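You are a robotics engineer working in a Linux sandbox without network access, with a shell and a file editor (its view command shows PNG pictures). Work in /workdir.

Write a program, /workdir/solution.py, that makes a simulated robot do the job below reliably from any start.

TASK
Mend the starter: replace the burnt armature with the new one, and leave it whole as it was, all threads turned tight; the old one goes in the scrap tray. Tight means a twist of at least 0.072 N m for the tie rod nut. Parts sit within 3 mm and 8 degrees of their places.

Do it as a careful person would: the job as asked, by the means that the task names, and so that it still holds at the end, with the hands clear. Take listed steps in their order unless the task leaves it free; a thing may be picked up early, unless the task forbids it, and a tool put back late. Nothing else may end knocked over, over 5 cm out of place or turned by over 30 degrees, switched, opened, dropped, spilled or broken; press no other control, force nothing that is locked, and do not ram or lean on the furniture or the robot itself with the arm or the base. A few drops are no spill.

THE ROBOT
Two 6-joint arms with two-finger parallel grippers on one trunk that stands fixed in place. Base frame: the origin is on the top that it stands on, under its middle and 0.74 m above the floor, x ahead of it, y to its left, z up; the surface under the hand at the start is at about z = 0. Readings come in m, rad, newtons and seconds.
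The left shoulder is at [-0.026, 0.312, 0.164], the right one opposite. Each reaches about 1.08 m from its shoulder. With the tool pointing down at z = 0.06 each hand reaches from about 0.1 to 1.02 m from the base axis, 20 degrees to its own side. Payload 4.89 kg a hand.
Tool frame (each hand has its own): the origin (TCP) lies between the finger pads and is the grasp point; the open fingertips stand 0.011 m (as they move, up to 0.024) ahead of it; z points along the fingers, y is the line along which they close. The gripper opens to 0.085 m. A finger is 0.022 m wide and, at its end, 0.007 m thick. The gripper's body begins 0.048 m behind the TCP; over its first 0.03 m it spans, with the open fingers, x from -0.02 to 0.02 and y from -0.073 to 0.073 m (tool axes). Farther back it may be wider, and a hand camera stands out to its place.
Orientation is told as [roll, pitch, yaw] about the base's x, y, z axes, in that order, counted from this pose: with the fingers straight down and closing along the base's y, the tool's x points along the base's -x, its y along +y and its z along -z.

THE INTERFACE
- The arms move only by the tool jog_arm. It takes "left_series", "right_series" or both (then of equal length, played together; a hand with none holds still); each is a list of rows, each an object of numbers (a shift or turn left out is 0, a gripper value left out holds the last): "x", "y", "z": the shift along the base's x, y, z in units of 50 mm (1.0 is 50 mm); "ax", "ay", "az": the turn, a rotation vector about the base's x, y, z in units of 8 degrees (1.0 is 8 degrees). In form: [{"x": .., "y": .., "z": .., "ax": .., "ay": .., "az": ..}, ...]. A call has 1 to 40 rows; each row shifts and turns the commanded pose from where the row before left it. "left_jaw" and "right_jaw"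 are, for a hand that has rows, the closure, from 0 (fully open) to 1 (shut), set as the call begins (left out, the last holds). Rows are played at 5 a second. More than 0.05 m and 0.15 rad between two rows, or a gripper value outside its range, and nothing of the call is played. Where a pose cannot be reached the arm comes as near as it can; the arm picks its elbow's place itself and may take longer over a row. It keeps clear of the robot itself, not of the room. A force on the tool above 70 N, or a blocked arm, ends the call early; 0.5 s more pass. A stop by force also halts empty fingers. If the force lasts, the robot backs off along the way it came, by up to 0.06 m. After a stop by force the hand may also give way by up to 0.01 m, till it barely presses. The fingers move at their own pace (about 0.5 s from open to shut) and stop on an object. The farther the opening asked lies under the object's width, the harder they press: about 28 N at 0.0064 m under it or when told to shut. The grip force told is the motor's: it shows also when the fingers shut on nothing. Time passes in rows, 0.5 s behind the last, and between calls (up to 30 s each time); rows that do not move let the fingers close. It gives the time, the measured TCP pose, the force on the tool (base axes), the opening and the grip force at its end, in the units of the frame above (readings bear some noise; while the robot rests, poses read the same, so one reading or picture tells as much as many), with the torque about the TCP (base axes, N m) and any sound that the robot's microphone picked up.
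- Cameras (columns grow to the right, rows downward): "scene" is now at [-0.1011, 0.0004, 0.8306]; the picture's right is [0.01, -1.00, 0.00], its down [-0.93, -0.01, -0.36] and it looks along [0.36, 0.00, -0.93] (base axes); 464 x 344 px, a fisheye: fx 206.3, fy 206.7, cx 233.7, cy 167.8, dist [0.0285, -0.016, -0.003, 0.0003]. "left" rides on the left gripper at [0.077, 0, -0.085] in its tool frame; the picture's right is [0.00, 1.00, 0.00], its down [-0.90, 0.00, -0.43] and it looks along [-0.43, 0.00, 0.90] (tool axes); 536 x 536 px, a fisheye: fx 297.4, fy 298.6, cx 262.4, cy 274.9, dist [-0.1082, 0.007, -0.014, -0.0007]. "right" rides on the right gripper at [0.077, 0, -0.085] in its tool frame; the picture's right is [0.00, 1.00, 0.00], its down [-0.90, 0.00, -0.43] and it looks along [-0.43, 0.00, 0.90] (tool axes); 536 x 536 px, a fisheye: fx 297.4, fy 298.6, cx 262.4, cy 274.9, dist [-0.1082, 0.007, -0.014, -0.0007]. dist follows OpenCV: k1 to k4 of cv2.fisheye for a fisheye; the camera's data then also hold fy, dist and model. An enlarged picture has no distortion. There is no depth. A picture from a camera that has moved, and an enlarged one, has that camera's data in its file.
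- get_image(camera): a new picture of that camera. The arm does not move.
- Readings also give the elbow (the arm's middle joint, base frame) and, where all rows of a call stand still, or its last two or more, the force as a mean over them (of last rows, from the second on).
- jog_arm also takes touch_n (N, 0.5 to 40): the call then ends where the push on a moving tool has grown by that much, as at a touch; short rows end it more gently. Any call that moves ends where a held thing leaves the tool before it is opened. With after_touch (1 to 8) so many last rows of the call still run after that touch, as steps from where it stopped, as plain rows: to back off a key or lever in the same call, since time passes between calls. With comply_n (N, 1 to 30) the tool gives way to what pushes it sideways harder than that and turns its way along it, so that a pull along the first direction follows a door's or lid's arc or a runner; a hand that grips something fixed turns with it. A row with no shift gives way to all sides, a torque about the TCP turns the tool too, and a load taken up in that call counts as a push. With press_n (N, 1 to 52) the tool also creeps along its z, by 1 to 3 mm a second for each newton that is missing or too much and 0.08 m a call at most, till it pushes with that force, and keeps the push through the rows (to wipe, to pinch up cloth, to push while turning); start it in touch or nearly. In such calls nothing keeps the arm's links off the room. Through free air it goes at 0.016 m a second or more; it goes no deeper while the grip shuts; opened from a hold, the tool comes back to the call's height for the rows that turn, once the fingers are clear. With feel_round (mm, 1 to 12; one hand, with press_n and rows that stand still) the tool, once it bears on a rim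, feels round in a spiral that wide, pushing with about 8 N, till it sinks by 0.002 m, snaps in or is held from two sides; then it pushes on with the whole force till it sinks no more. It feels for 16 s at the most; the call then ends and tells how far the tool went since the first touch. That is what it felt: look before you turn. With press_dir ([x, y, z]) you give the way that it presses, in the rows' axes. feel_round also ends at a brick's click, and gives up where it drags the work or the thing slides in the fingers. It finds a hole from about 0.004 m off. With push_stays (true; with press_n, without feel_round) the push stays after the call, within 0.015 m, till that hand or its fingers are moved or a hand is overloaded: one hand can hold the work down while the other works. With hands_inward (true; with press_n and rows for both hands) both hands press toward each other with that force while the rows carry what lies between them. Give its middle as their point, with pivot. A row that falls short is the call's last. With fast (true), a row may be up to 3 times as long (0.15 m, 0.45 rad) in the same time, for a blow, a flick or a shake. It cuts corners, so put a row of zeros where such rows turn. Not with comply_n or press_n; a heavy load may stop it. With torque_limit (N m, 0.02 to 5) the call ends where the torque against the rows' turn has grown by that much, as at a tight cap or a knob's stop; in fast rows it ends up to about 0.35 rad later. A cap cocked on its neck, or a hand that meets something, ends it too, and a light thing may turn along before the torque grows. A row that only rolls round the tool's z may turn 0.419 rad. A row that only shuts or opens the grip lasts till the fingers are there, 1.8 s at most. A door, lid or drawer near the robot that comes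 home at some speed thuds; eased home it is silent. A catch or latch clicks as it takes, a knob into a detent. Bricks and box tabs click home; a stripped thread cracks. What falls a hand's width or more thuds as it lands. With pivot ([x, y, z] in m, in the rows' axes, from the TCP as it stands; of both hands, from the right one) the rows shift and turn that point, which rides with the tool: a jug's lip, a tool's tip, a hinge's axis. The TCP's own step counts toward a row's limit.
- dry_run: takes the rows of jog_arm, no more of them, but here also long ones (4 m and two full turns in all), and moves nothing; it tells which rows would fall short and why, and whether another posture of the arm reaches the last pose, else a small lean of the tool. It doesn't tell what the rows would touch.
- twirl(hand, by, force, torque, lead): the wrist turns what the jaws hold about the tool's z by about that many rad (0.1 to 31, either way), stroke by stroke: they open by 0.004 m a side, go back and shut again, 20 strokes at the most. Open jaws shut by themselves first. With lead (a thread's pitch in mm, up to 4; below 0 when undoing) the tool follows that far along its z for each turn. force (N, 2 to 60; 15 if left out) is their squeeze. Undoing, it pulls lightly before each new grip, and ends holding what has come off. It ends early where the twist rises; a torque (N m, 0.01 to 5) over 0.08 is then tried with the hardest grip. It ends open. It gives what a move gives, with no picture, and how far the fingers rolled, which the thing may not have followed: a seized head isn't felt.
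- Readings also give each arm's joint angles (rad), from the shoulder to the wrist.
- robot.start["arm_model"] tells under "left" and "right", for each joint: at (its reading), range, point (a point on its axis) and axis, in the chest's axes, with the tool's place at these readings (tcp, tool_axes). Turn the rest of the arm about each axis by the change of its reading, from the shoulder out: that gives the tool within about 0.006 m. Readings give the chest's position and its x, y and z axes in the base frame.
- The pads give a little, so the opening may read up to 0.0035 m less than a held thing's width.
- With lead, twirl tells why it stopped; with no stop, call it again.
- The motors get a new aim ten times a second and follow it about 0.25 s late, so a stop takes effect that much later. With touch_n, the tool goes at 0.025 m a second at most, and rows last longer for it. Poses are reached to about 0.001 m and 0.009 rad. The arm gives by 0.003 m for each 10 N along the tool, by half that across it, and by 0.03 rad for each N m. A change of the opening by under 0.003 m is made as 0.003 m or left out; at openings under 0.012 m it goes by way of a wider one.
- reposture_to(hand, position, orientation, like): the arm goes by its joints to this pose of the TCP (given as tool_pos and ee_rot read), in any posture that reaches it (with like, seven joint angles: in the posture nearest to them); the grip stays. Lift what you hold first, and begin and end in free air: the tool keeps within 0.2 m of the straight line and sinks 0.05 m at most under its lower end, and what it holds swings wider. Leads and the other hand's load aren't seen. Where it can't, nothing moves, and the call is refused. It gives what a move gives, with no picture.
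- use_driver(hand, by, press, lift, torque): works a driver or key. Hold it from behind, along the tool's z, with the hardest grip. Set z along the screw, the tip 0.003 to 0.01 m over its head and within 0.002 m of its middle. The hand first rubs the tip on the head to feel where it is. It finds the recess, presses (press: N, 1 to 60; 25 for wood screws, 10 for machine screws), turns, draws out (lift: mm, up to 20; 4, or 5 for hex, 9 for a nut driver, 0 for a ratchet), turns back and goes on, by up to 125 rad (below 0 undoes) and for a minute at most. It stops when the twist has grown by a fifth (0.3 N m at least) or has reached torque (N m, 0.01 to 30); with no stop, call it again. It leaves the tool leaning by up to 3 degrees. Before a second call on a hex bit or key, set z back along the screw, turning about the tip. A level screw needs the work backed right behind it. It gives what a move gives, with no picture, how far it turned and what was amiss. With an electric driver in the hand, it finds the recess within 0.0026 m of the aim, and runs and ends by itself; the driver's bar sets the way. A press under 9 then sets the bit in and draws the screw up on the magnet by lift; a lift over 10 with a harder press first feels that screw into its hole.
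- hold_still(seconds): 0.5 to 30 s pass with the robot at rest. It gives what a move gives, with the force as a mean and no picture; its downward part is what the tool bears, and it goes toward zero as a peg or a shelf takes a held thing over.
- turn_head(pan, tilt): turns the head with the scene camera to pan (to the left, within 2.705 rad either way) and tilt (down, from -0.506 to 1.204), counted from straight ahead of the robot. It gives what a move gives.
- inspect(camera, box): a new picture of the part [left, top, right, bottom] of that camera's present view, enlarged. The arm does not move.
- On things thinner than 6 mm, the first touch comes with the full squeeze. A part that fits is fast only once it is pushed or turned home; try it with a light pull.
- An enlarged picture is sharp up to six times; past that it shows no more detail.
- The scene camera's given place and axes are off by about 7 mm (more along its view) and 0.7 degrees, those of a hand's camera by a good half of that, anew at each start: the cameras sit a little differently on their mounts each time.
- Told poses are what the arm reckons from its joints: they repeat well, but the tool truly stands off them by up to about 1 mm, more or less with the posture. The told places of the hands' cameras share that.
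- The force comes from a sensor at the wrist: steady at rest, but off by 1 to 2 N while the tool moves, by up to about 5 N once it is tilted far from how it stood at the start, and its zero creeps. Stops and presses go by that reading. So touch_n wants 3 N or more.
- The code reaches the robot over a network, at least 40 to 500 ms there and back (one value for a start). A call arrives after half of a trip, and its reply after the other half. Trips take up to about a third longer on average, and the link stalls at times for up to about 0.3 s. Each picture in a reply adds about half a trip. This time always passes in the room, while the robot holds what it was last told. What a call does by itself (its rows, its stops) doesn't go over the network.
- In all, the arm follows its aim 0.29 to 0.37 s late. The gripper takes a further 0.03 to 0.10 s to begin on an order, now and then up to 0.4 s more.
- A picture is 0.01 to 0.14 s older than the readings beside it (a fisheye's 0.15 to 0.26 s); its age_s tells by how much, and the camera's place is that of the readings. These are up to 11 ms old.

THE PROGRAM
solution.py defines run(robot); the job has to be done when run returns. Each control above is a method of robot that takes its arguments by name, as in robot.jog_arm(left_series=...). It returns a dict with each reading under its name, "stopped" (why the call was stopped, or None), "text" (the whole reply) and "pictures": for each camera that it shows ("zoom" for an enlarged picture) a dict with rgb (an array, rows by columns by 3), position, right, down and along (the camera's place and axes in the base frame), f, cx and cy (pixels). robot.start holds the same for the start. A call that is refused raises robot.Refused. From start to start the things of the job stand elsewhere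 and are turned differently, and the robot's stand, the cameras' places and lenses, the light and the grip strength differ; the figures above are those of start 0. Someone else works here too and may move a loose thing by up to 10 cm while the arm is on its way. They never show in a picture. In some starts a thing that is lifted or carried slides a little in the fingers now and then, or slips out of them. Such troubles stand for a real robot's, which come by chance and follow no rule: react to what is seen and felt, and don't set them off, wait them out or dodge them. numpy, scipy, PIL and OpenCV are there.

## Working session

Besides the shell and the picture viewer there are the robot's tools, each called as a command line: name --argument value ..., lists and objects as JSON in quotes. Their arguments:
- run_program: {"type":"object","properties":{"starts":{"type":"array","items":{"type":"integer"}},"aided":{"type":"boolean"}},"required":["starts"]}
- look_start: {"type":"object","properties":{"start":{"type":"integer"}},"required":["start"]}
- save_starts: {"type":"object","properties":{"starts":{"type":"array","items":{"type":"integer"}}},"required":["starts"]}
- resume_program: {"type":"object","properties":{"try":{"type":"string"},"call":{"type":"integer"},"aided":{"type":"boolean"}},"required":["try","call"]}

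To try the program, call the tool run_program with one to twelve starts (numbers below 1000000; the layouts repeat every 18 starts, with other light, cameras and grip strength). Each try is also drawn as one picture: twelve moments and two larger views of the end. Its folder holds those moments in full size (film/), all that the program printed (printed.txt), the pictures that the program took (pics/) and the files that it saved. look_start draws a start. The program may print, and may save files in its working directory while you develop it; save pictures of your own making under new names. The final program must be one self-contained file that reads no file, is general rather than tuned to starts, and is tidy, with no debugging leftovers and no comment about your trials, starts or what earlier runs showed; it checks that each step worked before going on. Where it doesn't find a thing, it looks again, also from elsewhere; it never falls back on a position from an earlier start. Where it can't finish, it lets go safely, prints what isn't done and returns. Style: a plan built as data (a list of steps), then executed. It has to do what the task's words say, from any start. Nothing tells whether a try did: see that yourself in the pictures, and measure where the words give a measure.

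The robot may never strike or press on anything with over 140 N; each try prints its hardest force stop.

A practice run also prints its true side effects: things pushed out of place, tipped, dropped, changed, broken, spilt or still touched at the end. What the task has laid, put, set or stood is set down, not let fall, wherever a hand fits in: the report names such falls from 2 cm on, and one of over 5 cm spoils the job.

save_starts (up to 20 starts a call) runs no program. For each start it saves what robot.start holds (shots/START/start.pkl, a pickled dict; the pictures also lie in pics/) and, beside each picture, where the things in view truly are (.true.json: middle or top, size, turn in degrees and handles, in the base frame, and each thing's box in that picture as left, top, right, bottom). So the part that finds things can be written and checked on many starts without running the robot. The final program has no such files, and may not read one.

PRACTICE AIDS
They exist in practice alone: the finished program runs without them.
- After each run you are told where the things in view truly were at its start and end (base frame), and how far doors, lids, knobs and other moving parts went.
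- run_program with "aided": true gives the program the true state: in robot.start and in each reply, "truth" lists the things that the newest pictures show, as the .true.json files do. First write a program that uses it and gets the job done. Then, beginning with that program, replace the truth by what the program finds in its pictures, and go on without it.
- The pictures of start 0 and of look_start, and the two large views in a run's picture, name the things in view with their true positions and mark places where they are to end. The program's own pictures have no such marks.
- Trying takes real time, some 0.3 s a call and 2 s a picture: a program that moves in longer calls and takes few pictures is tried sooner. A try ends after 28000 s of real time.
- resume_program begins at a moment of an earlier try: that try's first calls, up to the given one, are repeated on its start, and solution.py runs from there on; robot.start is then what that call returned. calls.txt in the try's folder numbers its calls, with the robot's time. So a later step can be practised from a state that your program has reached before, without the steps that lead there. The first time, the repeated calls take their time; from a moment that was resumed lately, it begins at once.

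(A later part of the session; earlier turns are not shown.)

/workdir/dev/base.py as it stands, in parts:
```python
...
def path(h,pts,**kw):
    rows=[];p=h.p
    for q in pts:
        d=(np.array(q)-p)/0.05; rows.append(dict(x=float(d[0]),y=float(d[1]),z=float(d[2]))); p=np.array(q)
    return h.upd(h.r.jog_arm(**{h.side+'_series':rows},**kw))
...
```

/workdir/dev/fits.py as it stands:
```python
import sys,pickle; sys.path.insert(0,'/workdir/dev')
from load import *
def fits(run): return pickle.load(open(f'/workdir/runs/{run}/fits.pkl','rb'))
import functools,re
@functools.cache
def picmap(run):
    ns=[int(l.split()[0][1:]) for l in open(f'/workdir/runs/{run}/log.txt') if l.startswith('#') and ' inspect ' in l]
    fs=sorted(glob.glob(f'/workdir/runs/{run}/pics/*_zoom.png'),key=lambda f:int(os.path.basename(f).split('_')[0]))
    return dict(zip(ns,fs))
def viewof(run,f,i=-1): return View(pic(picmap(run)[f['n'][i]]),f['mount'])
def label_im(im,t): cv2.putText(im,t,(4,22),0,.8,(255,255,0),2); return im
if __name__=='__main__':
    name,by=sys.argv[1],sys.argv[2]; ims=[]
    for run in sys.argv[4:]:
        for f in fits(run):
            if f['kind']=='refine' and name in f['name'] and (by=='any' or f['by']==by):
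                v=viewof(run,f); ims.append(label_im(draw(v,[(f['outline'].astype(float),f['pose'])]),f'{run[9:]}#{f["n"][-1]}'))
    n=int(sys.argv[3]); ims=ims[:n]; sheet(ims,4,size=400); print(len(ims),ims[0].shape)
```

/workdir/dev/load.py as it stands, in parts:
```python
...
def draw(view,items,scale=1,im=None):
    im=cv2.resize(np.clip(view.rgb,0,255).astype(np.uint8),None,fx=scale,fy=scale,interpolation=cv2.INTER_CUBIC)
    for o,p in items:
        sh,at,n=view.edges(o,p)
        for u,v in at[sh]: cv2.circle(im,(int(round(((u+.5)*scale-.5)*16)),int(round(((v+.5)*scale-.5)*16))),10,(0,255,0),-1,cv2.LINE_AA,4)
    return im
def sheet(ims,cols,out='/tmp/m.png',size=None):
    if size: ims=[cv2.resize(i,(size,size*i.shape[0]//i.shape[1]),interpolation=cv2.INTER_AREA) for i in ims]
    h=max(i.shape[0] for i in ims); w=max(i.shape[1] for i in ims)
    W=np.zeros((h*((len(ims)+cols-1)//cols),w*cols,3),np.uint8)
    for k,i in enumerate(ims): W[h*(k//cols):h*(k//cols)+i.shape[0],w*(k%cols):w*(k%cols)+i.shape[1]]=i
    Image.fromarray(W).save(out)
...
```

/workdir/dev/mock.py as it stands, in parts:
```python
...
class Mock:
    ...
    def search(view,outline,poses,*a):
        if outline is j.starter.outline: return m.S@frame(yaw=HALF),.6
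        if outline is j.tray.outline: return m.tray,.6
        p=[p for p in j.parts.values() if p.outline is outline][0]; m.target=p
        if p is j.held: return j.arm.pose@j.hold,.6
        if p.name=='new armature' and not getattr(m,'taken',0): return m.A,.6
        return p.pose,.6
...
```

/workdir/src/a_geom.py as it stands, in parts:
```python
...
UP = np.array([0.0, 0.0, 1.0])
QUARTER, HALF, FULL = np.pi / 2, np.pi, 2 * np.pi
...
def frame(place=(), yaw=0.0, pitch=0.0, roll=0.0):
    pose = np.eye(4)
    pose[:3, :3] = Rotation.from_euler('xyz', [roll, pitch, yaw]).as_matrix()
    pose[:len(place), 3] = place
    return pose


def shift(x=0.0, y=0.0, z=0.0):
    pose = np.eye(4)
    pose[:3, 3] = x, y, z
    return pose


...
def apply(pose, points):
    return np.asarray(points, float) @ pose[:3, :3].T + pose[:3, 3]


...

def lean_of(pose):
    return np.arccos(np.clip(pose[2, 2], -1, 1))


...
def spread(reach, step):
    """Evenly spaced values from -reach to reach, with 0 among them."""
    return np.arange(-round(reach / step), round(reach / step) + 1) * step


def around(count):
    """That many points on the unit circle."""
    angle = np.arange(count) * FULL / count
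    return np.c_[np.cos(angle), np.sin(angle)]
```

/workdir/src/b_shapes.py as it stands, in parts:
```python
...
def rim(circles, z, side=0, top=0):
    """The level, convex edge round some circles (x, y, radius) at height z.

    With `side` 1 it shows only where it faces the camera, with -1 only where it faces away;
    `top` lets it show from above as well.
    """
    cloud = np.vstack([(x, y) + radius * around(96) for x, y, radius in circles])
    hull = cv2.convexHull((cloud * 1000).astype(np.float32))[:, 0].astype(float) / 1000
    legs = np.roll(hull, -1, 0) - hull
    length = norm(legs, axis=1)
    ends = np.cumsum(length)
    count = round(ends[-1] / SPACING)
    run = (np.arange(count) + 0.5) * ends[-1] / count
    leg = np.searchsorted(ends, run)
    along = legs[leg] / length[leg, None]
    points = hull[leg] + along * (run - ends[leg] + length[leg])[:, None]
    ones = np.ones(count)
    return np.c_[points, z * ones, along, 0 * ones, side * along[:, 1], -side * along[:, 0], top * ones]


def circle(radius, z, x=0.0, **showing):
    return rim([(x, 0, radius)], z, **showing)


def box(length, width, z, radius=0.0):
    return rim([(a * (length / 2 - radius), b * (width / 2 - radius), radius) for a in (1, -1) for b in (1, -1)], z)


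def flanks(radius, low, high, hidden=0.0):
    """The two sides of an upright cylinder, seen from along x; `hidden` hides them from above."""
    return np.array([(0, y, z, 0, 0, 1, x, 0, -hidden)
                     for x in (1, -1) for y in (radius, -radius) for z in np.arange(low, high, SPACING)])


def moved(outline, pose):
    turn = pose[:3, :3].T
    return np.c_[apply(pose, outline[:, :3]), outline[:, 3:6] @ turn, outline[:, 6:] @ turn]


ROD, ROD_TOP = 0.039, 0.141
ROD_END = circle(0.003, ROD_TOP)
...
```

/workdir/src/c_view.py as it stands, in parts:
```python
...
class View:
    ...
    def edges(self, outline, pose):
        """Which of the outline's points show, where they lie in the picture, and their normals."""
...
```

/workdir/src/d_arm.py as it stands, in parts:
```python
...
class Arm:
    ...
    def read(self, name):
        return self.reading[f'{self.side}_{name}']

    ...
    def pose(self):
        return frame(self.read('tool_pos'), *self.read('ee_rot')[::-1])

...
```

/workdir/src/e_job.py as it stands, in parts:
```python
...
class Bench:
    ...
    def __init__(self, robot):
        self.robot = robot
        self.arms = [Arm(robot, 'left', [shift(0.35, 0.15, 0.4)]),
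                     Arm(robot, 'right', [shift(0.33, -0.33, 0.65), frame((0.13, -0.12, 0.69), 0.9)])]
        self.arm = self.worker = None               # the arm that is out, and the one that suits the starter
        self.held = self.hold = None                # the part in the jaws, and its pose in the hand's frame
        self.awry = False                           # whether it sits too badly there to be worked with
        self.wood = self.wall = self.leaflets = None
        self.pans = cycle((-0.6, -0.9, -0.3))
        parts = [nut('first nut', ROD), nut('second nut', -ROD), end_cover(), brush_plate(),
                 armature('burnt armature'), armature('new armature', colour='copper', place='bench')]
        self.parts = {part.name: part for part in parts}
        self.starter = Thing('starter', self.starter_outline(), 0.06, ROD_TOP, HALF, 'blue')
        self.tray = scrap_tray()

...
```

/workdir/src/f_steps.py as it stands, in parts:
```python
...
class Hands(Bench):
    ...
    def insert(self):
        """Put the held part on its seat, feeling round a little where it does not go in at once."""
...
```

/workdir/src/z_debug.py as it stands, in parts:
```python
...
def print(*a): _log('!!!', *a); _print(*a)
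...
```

View /tmp/m.png

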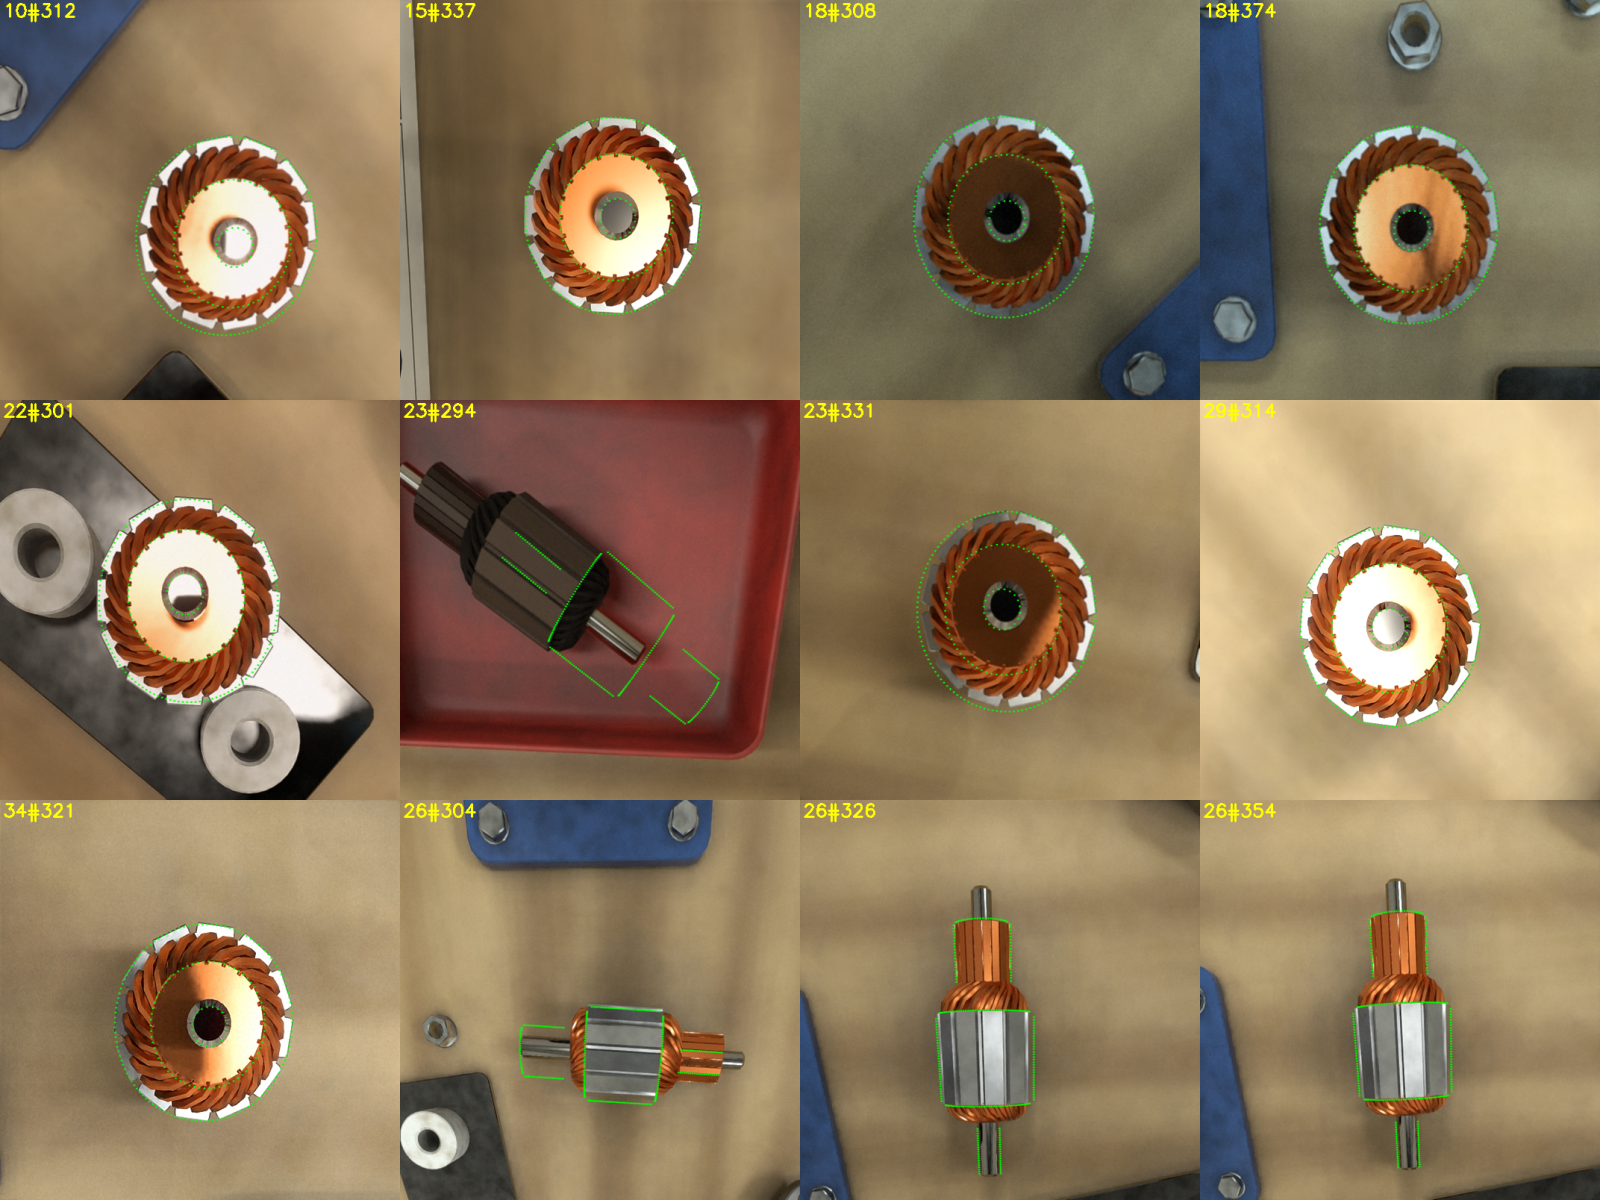

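```bash
cd /workdir; cp -r src src_v16; python3 - <<'E'
import re
def sub(path, old, new, count=1):
    s=open(path).read(); assert old in s, (path, old[:50]); open(path,'w').write(s.replace(old,new,count))

sub('src/a_geom.py','''def lean_of(pose):''','''def pitch_of(pose):
    return np.arctan2(pose[0, 2], pose[2, 2])


def lean_of(pose):''')

s=open('src/b_shapes.py').read()
s=s[:s.index('ROD, ROD_TOP =')]+'''ROD, ROD_TOP, COVER_TOP = 0.039, 0.141, 0.128
ROD_END = circle(0.003, ROD_TOP)
BASE_PLATE = box(0.1284, 0.1044, 0.010, 0.008)
CASE_RIM = np.vstack([circle(0.028, 0.0975), circle(0.0255, 0.0975)])


@dataclass(eq=False)
class Thing:
    """Something on the bench, and what is known of where it is."""
    name: str
    outline: np.ndarray
    radius: float
    height: float
    period: float               # the turn that brings it onto itself; 0 if it is round
    colour: str = None          # by which it can be picked out from afar
    tilts: tuple = ()           # the pitches, other than upright, at which it can come to rest
    perches: tuple = ()         # the heights at which it can come to rest on the starter
    pose: np.ndarray = None
    upset: bool = False         # whether it may be any way up

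    @property
    def middle(self):
        return apply(self.pose, UP * self.height / 2)

    @property
    def points(self):
        return apply(self.pose, self.outline[:, :3])

    @property
    def reach(self):
        return np.hypot(self.radius, self.height / 2)

    @property
    def fallen(self):
        return lean_of(self.pose) > 1

    def resting(self, place, yaw, tilt=0.0):
        """Its pose when it bears on the ground at that pitch, with its middle over that place."""
        rise = self.radius * abs(np.sin(tilt)) + self.height / 2 * abs(np.cos(tilt))
        return frame(place, yaw) @ frame(UP * rise, pitch=tilt) @ shift(z=-self.height / 2)


@dataclass(eq=False)
class Part(Thing):
    """A part of the starter."""
    seat: np.ndarray = None     # its place in the starter's frame
    entry: float = 0.0          # the height of its foot just before it meets its guides
    rise: float = 0.0           # how far over the seat it comes to rest by itself
    grip: float = 0.0           # the height on it where the pads take it
    width: float = 0.0          # what the jaws read there
    girth: float = 0.0          # what they read across its middle
    opening: float = 0.0        # of the jaws, on their way round it
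    weight: float = 0.0         # in newtons
    threaded: bool = False
    place: str = 'starter'      # 'starter', 'loose', 'hand' or 'tray'


def nut(name, x):
    corners = [(*corner, 0) for corner in 0.012 / np.sqrt(3) * around(6)]
    outline = np.vstack([rim(corners, 0.012, side=1, top=5), circle(0.0038, 0.012, top=1),
                         circle(0.0074, 0.0012, side=1, top=0.1), flanks(0.0066, 0.002, 0.012, hidden=5),
                         circle(0.0074, 0, side=1, top=-5), circle(0.0038, 0, top=-1)])
    return Part(name, outline, 0.008, 0.012, FULL / 6, tilts=(QUARTER, HALF), perches=(COVER_TOP,),
                seat=shift(x, 0, COVER_TOP), entry=0.143, rise=0.0065, grip=0.008, width=0.012, girth=0.0135,
                opening=0.022, threaded=True)


def end_cover():
    plate = [(0, 0, 0.0287), (ROD, 0, 0.0092), (-ROD, 0, 0.0092)]
    outline = np.vstack([rim(plate, 0.0222, side=-1, top=0.05), rim(plate, 0.0145, side=1, top=-0.05),
                         circle(0.0111, 0.027, top=1), *(circle(0.0038, 0.023, x, top=1) for x in (ROD, -ROD)),
                         *(circle(radius, 0, top=-1) for radius in (0.029, 0.0248)), circle(0.0042, 0.015, top=-1)])
    return Part('end cover', outline, 0.049, 0.027, HALF, tilts=(HALF,), perches=(0.105, 0.115, 0.126),
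                seat=shift(z=0.105), entry=0.129, grip=0.010, width=0.058, girth=0.058, opening=0.085, weight=1.0)


def brush_plate():
    brushes = [moved(box(0.008, 0.008, 0.012, top=1), frame(yaw=(k + 0.5) * QUARTER) @ shift(0.019)) for k in range(4)]
    outline = np.vstack([circle(0.0282, 0.012, top=1), circle(0.0242, 0.012, top=1), *brushes,
                         circle(0.0282, 0, top=-1), circle(0.0135, 0, top=-1)])
    return Part('brush plate', outline, 0.028, 0.012, QUARTER, tilts=(HALF,), perches=(0.093, 0.102, 0.11),
                seat=shift(z=0.093), entry=0.115, grip=0.0065, width=0.056, girth=0.056, opening=0.076, weight=1.0)


def armature(name, **known):
    outline = np.vstack([circle(0.0032, 0.108, top=1), circle(0.011, 0.097, side=1, top=2),
                         circle(0.02, 0.0665, side=1, top=0.3), circle(0.02, 0.032, side=1, top=-0.1),
                         flanks(0.0111, 0.078, 0.097), flanks(0.0204, 0.033, 0.066),
                         flanks(0.0045, 0.001, 0.022, hidden=1.5), flanks(0.004, 0.098, 0.107, hidden=1.5)])
    return Part(name, outline, 0.02, 0.108, 0, tilts=(QUARTER,), perches=(0.013, 0.022), seat=shift(z=0.013),
                entry=0.072, grip=0.092, width=0.022, girth=0.04, opening=0.04, weight=5.4, **known)


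def scrap_tray():
    outline = np.vstack([box(0.16, 0.13, 0.04, 0.014), box(0.152, 0.122, 0.04, 0.01)])
    return Thing('scrap tray', outline, 0.1, 0.04, HALF, 'red')
'''
s=s.replace('''def box(length, width, z, radius=0.0):
    return rim([(a * (length / 2 - radius), b * (width / 2 - radius), radius) for a in (1, -1) for b in (1, -1)], z)''',
'''def box(length, width, z, radius=0.0, **showing):
    corners = product((length / 2 - radius, radius - length / 2), (width / 2 - radius, radius - width / 2), [radius])
    return rim(corners, z, **showing)''')
s=s.replace('''    `top` lets it show from above as well.''','''    `top` lets it show from above as well or, if it is negative, from below.''')
open('src/b_shapes.py','w').write(s)
E
cat > dev/stance.py <<'E'
# all-stance comparison on recorded top-down pictures
import sys; sys.path.insert(0,'/workdir/dev')
from fits import *
MK={'nut':lambda:nut('nut',ROD),'cover':end_cover,'brush':brush_plate,'new arm':lambda:armature('new armature'),'burnt':lambda:armature('burnt')}
def tilts(view,th,c,radius=.008,step=.0012,levels=(0,.006,.012)):
    out=[]
    for tilt in (0,*th.tilts):
        if tilt==QUARTER: yaws=np.arange(0,FULL,1.5*step/(th.height/2))
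        elif th.period: yaws=np.arange(0,th.period,1.5*step/th.radius)
        else: yaws=[0]
        p,s=search(view,th.outline,[th.resting((*c[:2],z),y,tilt) for z in levels for y in yaws],radius,step)
        m=shift(*apply(p,UP*th.height/2)); p,s=search(view,th.outline,[m@frame(UP*l,y)@inv(m)@p for y in spread(.06,.02) for l in (-.003,0,.003)],.0014,.0005)
        out.append((p,s,view.edges(th.outline,p)[0].sum()))
    return out
if __name__=='__main__':
    key=sys.argv[1]; th=MK[key](); ims=[]
    for run in sys.argv[3:]:
        for f in fits(run):
            if f['kind']=='refine' and key in f['name'] and f['by']=='find':
                v=viewof(run,f); c=apply(f['pose'],UP*th.height/2); o=tilts(v,th,c)
                print(run[4:],f['n'],' | '.join('%.2f n%d z%.0f'%(s,n,1e3*(apply(p,UP*th.height/2)-apply(th.resting((0,0,0),0,lean_of(p)),UP*th.height/2))[2]) for p,s,n in o),flush=True)
                p=max(o,key=lambda x:x[1])[0]; ims.append(label_im(draw(v,[(th.outline,p)]),f'{run[9:]}#{f["n"][-1]}'))
                if len(ims)>=int(sys.argv[2]): break
        if len(ims)>=int(sys.argv[2]): break
    sheet(ims[:12],4,size=400)
E
export OMP_NUM_THREADS=1; (python3 dev/stance.py 'new arm' 16 016_start10 016_start15 016_start18 016_start22 016_start23 016_start29 016_start34 016_start26 > /tmp/a.txt; python3 dev/stance.py brush 6 016_start10 016_start15 016_start18 >> /tmp/a.txt) & (python3 dev/stance.py nut 14 016_start10 016_start26 016_start34 016_start18 >/tmp/b.txt;  python3 dev/stance.py cover 7 016_start10 016_start15 >> /tmp/b.txt); wait; cat /tmp/a.txt /tmp/b.txt
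```

```text
start10 [312] 0.65 n215 z0 | 0.20 n285 z3
start15 [337] 0.53 n215 z-3 | 0.21 n277 z9
start18 [308] 0.40 n215 z0 | 0.19 n225 z15
start18 [374] 0.53 n215 z0 | 0.23 n237 z3
start22 [301] 0.64 n215 z3 | 0.28 n231 z9
start23 [294] 0.13 n215 z0 | 0.26 n283 z3
start23 [331] 0.44 n215 z-3 | 0.17 n259 z9
start29 [314] 0.55 n215 z-3 | 0.19 n234 z-0
start34 [321] 0.50 n215 z-3 | 0.20 n228 z12
start26 [304] 0.20 n215 z-3 | 0.44 n284 z-3
start26 [326] 0.23 n215 z-3 | 0.69 n283 z-3
start26 [354] 0.24 n215 z-3 | 0.67 n284 z-3
start26 [379] 0.22 n215 z-3 | 0.68 n283 z-3
start26 [426] 0.23 n215 z-3 | 0.67 n286 z-3
start26 [492] 0.25 n215 z-3 | 0.70 n284 z-3
start26 [533] 0.50 n215 z-3 | 0.17 n283 z9
start10 [249] 0.88 n457 z3 | 0.65 n262 z3
start10 [345] 0.86 n457 z3 | 0.65 n262 z3
start15 [289] 0.94 n457 z3 | 0.70 n262 z3
start15 [374] 0.93 n457 z3 | 0.69 n262 z3
start18 [243] 0.88 n457 z3 | 0.63 n262 z3
start18 [407] 0.87 n457 z3 | 0.66 n262 z3
start10 [110] 0.73 n112 z-3 | 0.37 n70 z-3 | 0.81 n70 z-3
start10 [173] 0.74 n112 z-3 | 0.44 n70 z3 | 0.82 n70 z-3
start10 [414] 0.73 n112 z-3 | 0.46 n70 z-0 | 0.80 n70 z-3
start10 [489] 0.76 n112 z-3 | 0.43 n70 z-3 | 0.82 n70 z-3
start26 [113] 0.78 n112 z0 | 0.47 n70 z-3 | 0.81 n70 z-3
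start26 [183] 0.56 n112 z-3 | 0.38 n70 z-3 | 0.60 n70 z-3
start26 [652] 0.56 n112 z-3 | 0.25 n70 z3 | 0.62 n70 z-3
start26 [753] 0.67 n112 z0 | 0.45 n70 z3 | 0.79 n70 z-3
start34 [104] 0.72 n112 z-3 | 0.47 n89 z-3 | 0.75 n70 z-3
start34 [182] 0.66 n112 z9 | 0.44 n88 z9 | 0.71 n70 z3
start34 [424] 0.74 n112 z-3 | 0.50 n89 z-3 | 0.77 n70 z-3
start34 [439] 0.73 n112 z-3 | 0.41 n89 z-3 | 0.77 n70 z-3
start34 [455] 0.72 n112 z-3 | 0.51 n89 z-3 | 0.78 n70 z-3
start34 [472] 0.72 n112 z-3 | 0.51 n89 z-3 | 0.78 n70 z-3
start10 [213] 0.76 n352 z-3 | 0.34 n598 z9
start10 [379] 0.75 n352 z-3 | 0.34 n598 z15
start15 [250] 0.37 n352 z3 | 0.49 n598 z-3
start15 [404] 0.37 n352 z3 | 0.55 n598 z-3
start15 [545] 0.36 n352 z-3 | 0.58 n598 z-3
start15 [602] 0.36 n352 z-3 | 0.57 n598 z-0
start15 [635] 0.35 n352 z-3 | 0.56 n598 z-3
```

```bash
cd /workdir; cat > /tmp/t.py <<'E'
import sys; sys.path.insert(0,'/workdir/dev')
from fits import *
V={'find':[],'sight':[],'lie':[]}
for run in '016_start10 016_start15 016_start18 016_start22 016_start23 016_start29 016_start34 016_start26'.split():
    for f in fits(run):
        if f['kind']=='refine' and 'new arm' in f['name'] and f['by'] in V and (run,f['n'][-1]) not in (('016_start23',294),('016_start26',304)):
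            k=f['by'] if lean_of(f['pose'])<1 else 'lie' if f['by']=='find' and 'start26' in run else None
            if k: V[k].append((viewof(run,f),f['pose']))
def mk(R=.02,top=.0032,extra=None,Rf=.0204,foot=.0045,c=.011):
    o=[circle(top,0.108,top=1),circle(c,0.097,side=1,top=2),circle(R,0.0665,side=1,top=0.3),circle(R,0.032,side=1,top=-0.1),flanks(0.0111,0.078,0.097),flanks(Rf,0.033,0.066),flanks(foot,0.001,0.022,hidden=1.5),flanks(0.004,0.098,0.107,hidden=1.5)]
    if extra: o.append(circle(extra,.107,side=1,top=.6))
    return np.vstack(o)
for kw in [{},dict(R=.0196),dict(R=.0193),dict(R=.0196,top=.003),dict(R=.0196,extra=.004),dict(R=.0196,Rf=.02),dict(R=.0196,foot=.004),dict(R=.0196,foot=.005),dict(R=.0196,c=.0108)]:
    o=mk(**kw); out=''
    for k,vs in V.items():
        s=[search(v,o,[shift(z=z)@p for z in ((0,) if k!='sight' else (-.001,0,.001))],.0028,.0007)[1] for v,p in vs]; out+=' %s min %.2f mean %.3f'%(k,min(s),np.mean(s))
    print(kw,out)
E
python3 /tmp/t.py
```

```text
{}  find min 0.33 mean 0.480 sight min 0.43 mean 0.478 lie min 0.60 mean 0.634
{'R': 0.0196}  find min 0.39 mean 0.467 sight min 0.40 mean 0.465 lie min 0.61 mean 0.650
{'R': 0.0193}  find min 0.37 mean 0.477 sight min 0.38 mean 0.451 lie min 0.63 mean 0.662
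{'R': 0.0196, 'top': 0.003}  find min 0.38 mean 0.463 sight min 0.42 mean 0.466 lie min 0.61 mean 0.650
{'R': 0.0196, 'extra': 0.004}  find min 0.42 mean 0.497 sight min 0.41 mean 0.474 lie min 0.58 mean 0.616
{'R': 0.0196, 'Rf': 0.02}  find min 0.39 mean 0.467 sight min 0.38 mean 0.439 lie min 0.63 mean 0.674
{'R': 0.0196, 'foot': 0.004}  find min 0.39 mean 0.467 sight min 0.40 mean 0.465 lie min 0.62 mean 0.644
{'R': 0.0196, 'foot': 0.005}  find min 0.39 mean 0.467 sight min 0.40 mean 0.465 lie min 0.64 mean 0.669
{'R': 0.0196, 'c': 0.0108}  find min 0.42 mean 0.508 sight min 0.42 mean 0.478 lie min 0.62 mean 0.652
```

```bash
cd /workdir; ls; wc -l src/* src_v16/*; cat build.sh; cat src/a_geom.py
```

```text
build.sh
dev
pics
runs
shots
solution.py
src
src_v16
start0
    89 src/a_geom.py
   144 src/b_shapes.py
   173 src/c_view.py
   150 src/d_arm.py
   262 src/e_job.py
   236 src/f_steps.py
   160 src/g_plan.py
    67 src/z_debug.py
    85 src_v16/a_geom.py
   125 src_v16/b_shapes.py
   173 src_v16/c_view.py
   150 src_v16/d_arm.py
   262 src_v16/e_job.py
   236 src_v16/f_steps.py
   160 src_v16/g_plan.py
    67 src_v16/z_debug.py
  2539 total
cd /workdir; if [ "$1" = final ]; then cat src/[a-y]_*.py > solution.py; else cat src/*.py > solution.py; fi; python3 -m py_compile solution.py && wc -l solution.py; rm -rf __pycache__
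"""Mend the starter: swap its burnt armature for the new one and close it up tight.

Frames are 4x4 matrices. A part's frame has its origin under its middle and z up its axis, and the
jaws close along its y. A hand's frame sits at the TCP, with z up while the fingers point down.
Lengths are in metres. The job itself is PLAN, at the end of the file.
"""
from contextlib import suppress
from dataclasses import dataclass
from itertools import cycle, product

import cv2
import numpy as np
from numpy.linalg import inv, norm
from scipy.ndimage import binary_dilation, distance_transform_edt, label, map_coordinates
from scipy.spatial.transform import Rotation

UP = np.array([0.0, 0.0, 1.0])
QUARTER, HALF, FULL = np.pi / 2, np.pi, 2 * np.pi


class Trouble(Exception):
    """Something did not work out; the step is tried again from what is seen then."""


class Cramped(Trouble):
    """The working arm has no room for a move; the other one may have."""


# ---------------------------------------------------------------- frames

def frame(place=(), yaw=0.0, pitch=0.0, roll=0.0):
    pose = np.eye(4)
    pose[:3, :3] = Rotation.from_euler('xyz', [roll, pitch, yaw]).as_matrix()
    pose[:len(place), 3] = place
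    return pose


def shift(x=0.0, y=0.0, z=0.0):
    pose = np.eye(4)
    pose[:3, 3] = x, y, z
    return pose


def nudge(six):
    """The frame for a shift and a rotation vector."""
    pose = shift(*six[:3])
    pose[:3, :3] = Rotation.from_rotvec(six[3:]).as_matrix()
    return pose


def apply(pose, points):
    return np.asarray(points, float) @ pose[:3, :3].T + pose[:3, 3]


def yaw_of(pose):
    return np.arctan2(-pose[0, 1], pose[1, 1])


def pitch_of(pose):
    return np.arctan2(pose[0, 2], pose[2, 2])


def lean_of(pose):
    return np.arccos(np.clip(pose[2, 2], -1, 1))


def wrap(angle, period=FULL):
    return (angle + period / 2) % period - period / 2


def apart(a, b):
    """The level distance between two frames."""
    return norm(a[:2, 3] - b[:2, 3])


def between(some, others):
    """The least gap between two sets of balls (x, y, z, radius)."""
    return np.min(norm(some[:, None, :3] - others[:, :3], axis=-1) - some[:, 3:] - others[:, 3])


def spread(reach, step):
    """Evenly spaced values from -reach to reach, with 0 among them."""
    return np.arange(-round(reach / step), round(reach / step) + 1) * step


def around(count):
    """That many points on the unit circle."""
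    angle = np.arange(count) * FULL / count
    return np.c_[np.cos(angle), np.sin(angle)]
```

```bash
cd /workdir; cat src/b_shapes.py
```

```text
# ---------------------------------------------------------------- what the things look like
# An outline is a table of edge points: each row holds a point, its tangent and the way it faces.

SPACING = 0.001


def rim(circles, z, side=0, top=0):
    """The level, convex edge round some circles (x, y, radius) at height z.

    With `side` 1 it shows only where it faces the camera, with -1 only where it faces away;
    `top` lets it show from above as well or, if it is negative, from below.
    """
    cloud = np.vstack([(x, y) + radius * around(96) for x, y, radius in circles])
    hull = cv2.convexHull((cloud * 1000).astype(np.float32))[:, 0].astype(float) / 1000
    legs = np.roll(hull, -1, 0) - hull
    length = norm(legs, axis=1)
    ends = np.cumsum(length)
    count = round(ends[-1] / SPACING)
    run = (np.arange(count) + 0.5) * ends[-1] / count
    leg = np.searchsorted(ends, run)
    along = legs[leg] / length[leg, None]
    points = hull[leg] + along * (run - ends[leg] + length[leg])[:, None]
    ones = np.ones(count)
    return np.c_[points, z * ones, along, 0 * ones, side * along[:, 1], -side * along[:, 0], top * ones]


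def circle(radius, z, x=0.0, **showing):
    return rim([(x, 0, radius)], z, **showing)


def box(length, width, z, radius=0.0, **showing):
    corners = product((length / 2 - radius, radius - length / 2), (width / 2 - radius, radius - width / 2), [radius])
    return rim(corners, z, **showing)


def flanks(radius, low, high, hidden=0.0):
    """The two sides of an upright cylinder, seen from along x; `hidden` hides them from above."""
    return np.array([(0, y, z, 0, 0, 1, x, 0, -hidden)
                     for x in (1, -1) for y in (radius, -radius) for z in np.arange(low, high, SPACING)])


def moved(outline, pose):
    turn = pose[:3, :3].T
    return np.c_[apply(pose, outline[:, :3]), outline[:, 3:6] @ turn, outline[:, 6:] @ turn]


ROD, ROD_TOP, COVER_TOP = 0.039, 0.141, 0.128
ROD_END = circle(0.003, ROD_TOP)
BASE_PLATE = box(0.1284, 0.1044, 0.010, 0.008)
CASE_RIM = np.vstack([circle(0.028, 0.0975), circle(0.0255, 0.0975)])


@dataclass(eq=False)
class Thing:
    """Something on the bench, and what is known of where it is."""
    name: str
    outline: np.ndarray
    radius: float
    height: float
    period: float               # the turn that brings it onto itself; 0 if it is round
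    colour: str = None          # by which it can be picked out from afar
    tilts: tuple = ()           # the pitches, other than upright, at which it can come to rest
    perches: tuple = ()         # the heights at which it can come to rest on the starter
    pose: np.ndarray = None
    upset: bool = False         # whether it may be any way up

    @property
    def middle(self):
        return apply(self.pose, UP * self.height / 2)

    @property
    def points(self):
        return apply(self.pose, self.outline[:, :3])

    @property
    def reach(self):
        return np.hypot(self.radius, self.height / 2)

    @property
    def fallen(self):
        return lean_of(self.pose) > 1

    def resting(self, place, yaw, tilt=0.0):
        """Its pose when it bears on the ground at that pitch, with its middle over that place."""
        rise = self.radius * abs(np.sin(tilt)) + self.height / 2 * abs(np.cos(tilt))
        return frame(place, yaw) @ frame(UP * rise, pitch=tilt) @ shift(z=-self.height / 2)


@dataclass(eq=False)
class Part(Thing):
    """A part of the starter."""
    seat: np.ndarray = None     # its place in the starter's frame
    entry: float = 0.0          # the height of its foot just before it meets its guides
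    rise: float = 0.0           # how far over the seat it comes to rest by itself
    grip: float = 0.0           # the height on it where the pads take it
    width: float = 0.0          # what the jaws read there
    girth: float = 0.0          # what they read across its middle
    opening: float = 0.0        # of the jaws, on their way round it
    weight: float = 0.0         # in newtons
    threaded: bool = False
    place: str = 'starter'      # 'starter', 'loose', 'hand' or 'tray'


def nut(name, x):
    corners = [(*corner, 0) for corner in 0.012 / np.sqrt(3) * around(6)]
    outline = np.vstack([rim(corners, 0.012, side=1, top=5), circle(0.0038, 0.012, top=1),
                         circle(0.0074, 0.0012, side=1, top=0.1), flanks(0.0066, 0.002, 0.012, hidden=5),
                         circle(0.0074, 0, side=1, top=-5), circle(0.0038, 0, top=-1)])
    return Part(name, outline, 0.008, 0.012, FULL / 6, tilts=(QUARTER, HALF), perches=(COVER_TOP,),
                seat=shift(x, 0, COVER_TOP), entry=0.143, rise=0.0065, grip=0.008, width=0.012, girth=0.0135,
                opening=0.022, threaded=True)


def end_cover():
    plate = [(0, 0, 0.0287), (ROD, 0, 0.0092), (-ROD, 0, 0.0092)]
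    outline = np.vstack([rim(plate, 0.0222, side=-1, top=0.05), rim(plate, 0.0145, side=1, top=-0.05),
                         circle(0.0111, 0.027, top=1), *(circle(0.0038, 0.023, x, top=1) for x in (ROD, -ROD)),
                         *(circle(radius, 0, top=-1) for radius in (0.029, 0.0248)), circle(0.0042, 0.015, top=-1)])
    return Part('end cover', outline, 0.049, 0.027, HALF, tilts=(HALF,), perches=(0.105, 0.115, 0.126),
                seat=shift(z=0.105), entry=0.129, grip=0.010, width=0.058, girth=0.058, opening=0.085, weight=1.0)


def brush_plate():
    brushes = [moved(box(0.008, 0.008, 0.012, top=1), frame(yaw=(k + 0.5) * QUARTER) @ shift(0.019)) for k in range(4)]
    outline = np.vstack([circle(0.0282, 0.012, top=1), circle(0.0242, 0.012, top=1), *brushes,
                         circle(0.0282, 0, top=-1), circle(0.0135, 0, top=-1)])
    return Part('brush plate', outline, 0.028, 0.012, QUARTER, tilts=(HALF,), perches=(0.093, 0.102, 0.11),
                seat=shift(z=0.093), entry=0.115, grip=0.0065, width=0.056, girth=0.056, opening=0.076, weight=1.0)


def armature(name, **known):
    outline = np.vstack([circle(0.0032, 0.108, top=1), circle(0.011, 0.097, side=1, top=2),
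                         circle(0.02, 0.0665, side=1, top=0.3), circle(0.02, 0.032, side=1, top=-0.1),
                         flanks(0.0111, 0.078, 0.097), flanks(0.0204, 0.033, 0.066),
                         flanks(0.0045, 0.001, 0.022, hidden=1.5), flanks(0.004, 0.098, 0.107, hidden=1.5)])
    return Part(name, outline, 0.02, 0.108, 0, tilts=(QUARTER,), perches=(0.013, 0.022), seat=shift(z=0.013),
                entry=0.072, grip=0.092, width=0.022, girth=0.04, opening=0.04, weight=5.4, **known)


def scrap_tray():
    outline = np.vstack([box(0.16, 0.13, 0.04, 0.014), box(0.152, 0.122, 0.04, 0.01)])
    return Thing('scrap tray', outline, 0.1, 0.04, HALF, 'red')
```

```bash
cd /workdir; cat src/c_view.py
```

```text
# ---------------------------------------------------------------- pictures

# Bounds on how much redder, yellower and brighter than the bench's wood a colour is, on a log scale.
COLOURS = {'wood': ((-0.07, -0.14, -9), (0.08, 0.2, 9)),
           'blue': ((-9, -9, -9), (-0.3, -0.55, 9)),
           'red': ((0.55, -0.8, -9), (9, -0.1, 9)),
           'copper': ((0.2, 0, -9), (1, 1.5, 9)),
           'pale': ((-0.3, -0.6, 0), (-0.09, -0.2, 9))}
WOOD = np.array([0.18, 0.36, 4.9])
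CELL = 0.004
GROUND = np.stack(np.meshgrid(np.arange(0, 0.75, CELL), np.arange(-0.85, 0.25, CELL), indexing='ij'), -1)


class View:
    """One picture with its camera; `mount` corrects the camera's told place."""

    def __init__(self, picture, mount=np.zeros(6)):
        self.picture, self.mount = picture, mount
        self.rgb = np.asarray(picture['rgb'], np.float32)
        self.told = shift(*picture['position'])
        self.told[:3, :3] = np.transpose([picture[axis] for axis in ('right', 'down', 'along')])

    @property
    def camera(self):
        return self.told @ nudge(self.mount)

    def project(self, points):
        camera, lens = self.camera, self.picture
        x, y, z = np.moveaxis((points - camera[:3, 3]) @ camera[:3, :3], -1, 0)
        if lens.get('model') == 'fisheye':
            radius = np.hypot(x, y) + 1e-12
            angle = np.minimum(np.arctan2(radius, z), 1.25)
            scale = angle * np.polyval([*lens['dist'][::-1], 1], angle ** 2) / radius
        else:
            scale = 1 / np.maximum(z, 1e-3)
        return np.stack([lens['cx'] + lens['f'] * scale * x, lens['cy'] + lens.get('fy', lens['f']) * scale * y], -1)

    def pixel(self, point):
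        """The size of one pixel at that point."""
        return abs((point - self.camera[:3, 3]) @ self.camera[:3, 2]) / self.picture['f']

    def frame_round(self, points):
        """The square [left, top, right, bottom] of this picture that holds the points."""
        at, size = self.project(points), np.array(self.rgb.shape[1::-1]) - 1
        side = np.clip(np.ptp(at, axis=0).max(), size.min() / 6, size.min())
        corner = np.clip((at.min(0) + at.max(0) - side) / 2, 0, size - side)
        return [int(v) for v in (*corner, *(corner.astype(int) + int(side)))]

    def ground(self, colour, z=0.0):
        """Which cells of GROUND, raised to height z, show that colour."""
        red, green, blue = np.moveaxis(np.log(cv2.blur(self.rgb, (3, 3)) + 8), -1, 0)
        tint = np.dstack([red - green, green - blue, green])
        woody = np.all(abs(tint - WOOD) < (0.1, 0.18, 9), -1)
        tint -= np.median(tint[woody], 0) if woody.any() else WOOD
        low, high = COLOURS[colour]
        mask = np.all((tint > low) & (tint < high), -1).astype(np.uint8)
        at = self.project(np.dstack([GROUND, np.full(GROUND.shape[:2], z)])).astype(np.float32)
        return cv2.remap(mask, at, None, cv2.INTER_NEAREST) > 0

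    def patch(self, colour, z):
        """The middle of the largest patch of that colour that stands on wood, or None."""
        mask, wood = self.ground(colour, z), self.ground('wood', z)
        if colour != 'red':
            mask &= ~binary_dilation(self.ground('red', z), iterations=3)
        patches, count = label(mask)
        best, middle = 3.0, None
        for cells in (patches == k for k in range(1, count + 1)):
            if cells.sum() > best:
                worth = cells.sum() * wood[binary_dilation(cells, iterations=8) & ~cells].mean()
                if worth > best:
                    best, middle = worth, (GROUND[cells].min(0) + GROUND[cells].max(0)) / 2
        return middle

    def edges(self, outline, pose):
        """Which of the outline's points show, where they lie in the picture, and their normals."""
        outline = moved(outline, pose)
        points, sight = outline[:, :3], self.camera[:3, 3] - outline[:, :3]
        at = self.project(points)
        shown = np.sum(outline[:, 6:] * sight, 1) >= 0
        shown &= abs(np.sum(outline[:, 3:6] * sight, 1)) < 0.94 * norm(sight, axis=1)
        shown &= np.all((at > 4) & (at < np.array(self.rgb.shape[1::-1]) - 5), 1)
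        tangent = self.project(points + 1e-4 * outline[:, 3:6]) - at
        return shown, at, tangent[:, ::-1] * [1, -1] / (norm(tangent, axis=1)[:, None] + 1e-12)

    def edge_field(self, blur):
        """Per pixel, the doubled angle of the edge there, as a vector of length 0 to 1."""
        image = cv2.GaussianBlur(np.log(self.rgb + 25), (0, 0), blur)
        gx, gy = (cv2.Sobel(image, -1, *axes) * blur / 8 for axes in ((1, 0), (0, 1)))
        strength = np.sum(gx ** 2 + gy ** 2, -1) + 0.05 ** 2
        return np.dstack([np.sum(gx ** 2 - gy ** 2, -1), np.sum(2 * gx * gy, -1)]) / strength[..., None]

    def nearest_edges(self, at, normal, reach):
        """How far along each normal the clearest edge lies, and how clear it is (0 to 1)."""
        steps = spread(reach + 1.5, 0.5)
        line = at[:, None] + steps[:, None] * normal[:, None]
        image = cv2.GaussianBlur(self.rgb, (0, 0), 0.9)
        colour = np.dstack([map_coordinates(image[..., c], [line[..., 1], line[..., 0]], order=1, mode='nearest')
                            for c in range(3)])
        slope = norm(colour[:, 4:] - colour[:, :-4], axis=-1) / (colour.mean((1, 2))[:, None] + 25)
        left, middle, right = slope[:, :-2], slope[:, 1:-1], slope[:, 2:]
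        where = steps[3:-3] + 0.25 * (right - left) / np.maximum(2 * middle - left - right, 1e-9)
        clear = np.where((middle > left) & (middle >= right), middle ** 2 / (middle ** 2 + 0.15 ** 2), 0)
        best = np.arange(len(at)), np.argmax(clear * np.exp(-(steps[3:-3] / reach) ** 2), 1)
        return np.where(clear[best] > 0, where[best], 0), clear[best]


def largest(mask):
    """The largest patch of a mask."""
    patches, _ = label(mask)
    return mask & (patches == np.argmax(np.bincount(patches[mask], minlength=1)))


def search(view, outline, poses, radius, step, allowed=None):
    """Slide the outline level from each of the poses; the best pose and its score (0 to 1)."""
    field = view.edge_field(max(1.0, 0.6 * step / view.pixel(apply(poses[0], outline[:, :3]).mean(0))))
    line = spread(radius, step)
    grid = np.array([(x, y, 0) for x, y in product(line, line) if np.hypot(x, y) <= radius + step / 2])
    if allowed:
        grid = grid[allowed(poses[0][:2, 3] + grid[:, :2])]
    outline = outline[::max(1, round(step / SPACING))]
    best, best_score = poses[0], 0.0
    for pose in poses:
        shown, _, normal = view.edges(outline, pose)
        if shown.sum() < 8 or not len(grid):
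            continue
        nx, ny = normal[shown].T
        doubled = np.c_[nx ** 2 - ny ** 2, 2 * nx * ny]
        points = apply(pose, outline[shown, :3])
        for slides in np.array_split(grid, 1 + len(grid) // 2000):
            at = view.project(points + slides[:, None]).astype(np.float32)
            scores = np.mean(np.sum(cv2.remap(field, at, None, cv2.INTER_LINEAR) * doubled, -1), -1)
            if scores.max() > best_score:
                best, best_score = shift(*slides[scores.argmax()]) @ pose, float(scores.max())
    return best, best_score


def refine(views, outline, pose, give, mount_give=(0,) * 6, reaches=(4, 3, 2, 1.5, 1.5)):
    """Pull the outline onto the edges in the views, by robust least squares.

    `give` and `mount_give` say how far the pose and the views' mount may be off, axis by axis.
    """
    give = np.r_[give, mount_give]
    free, mount = np.flatnonzero(give), views[0].mount
    unit = np.eye(len(free))

    def placed(change):
        full = np.zeros(12)
        full[free] = change * give[free]
        for each in views:
            each.mount = mount + full[6:]
        return pose @ nudge(full[:6])

    change = np.zeros(len(free))
    for reach in reaches:
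        rows = []
        for view in views:
            shown, at, normal = view.edges(outline, placed(change))
            at, normal, points = at[shown], normal[shown], outline[shown, :3]
            if shown.any():
                found = view.nearest_edges(at, normal, reach)
                moves = [view.project(apply(placed(change + 1e-3 * axis), points)) - at for axis in unit]
                rows.append((1e3 * np.sum(moves * normal[None], -1).T, *found))
        if not rows:
            break
        slope, gap, clear = map(np.concatenate, zip(*rows))
        step = np.zeros(len(free))
        for _ in range(6):
            weight = clear / (1 + ((gap - slope @ step) / (0.35 * reach)) ** 2) ** 2 / 4
            step = np.linalg.solve(slope.T * weight @ slope + unit, slope.T * weight @ gap - change)
        change = change + step
    return placed(change)
```

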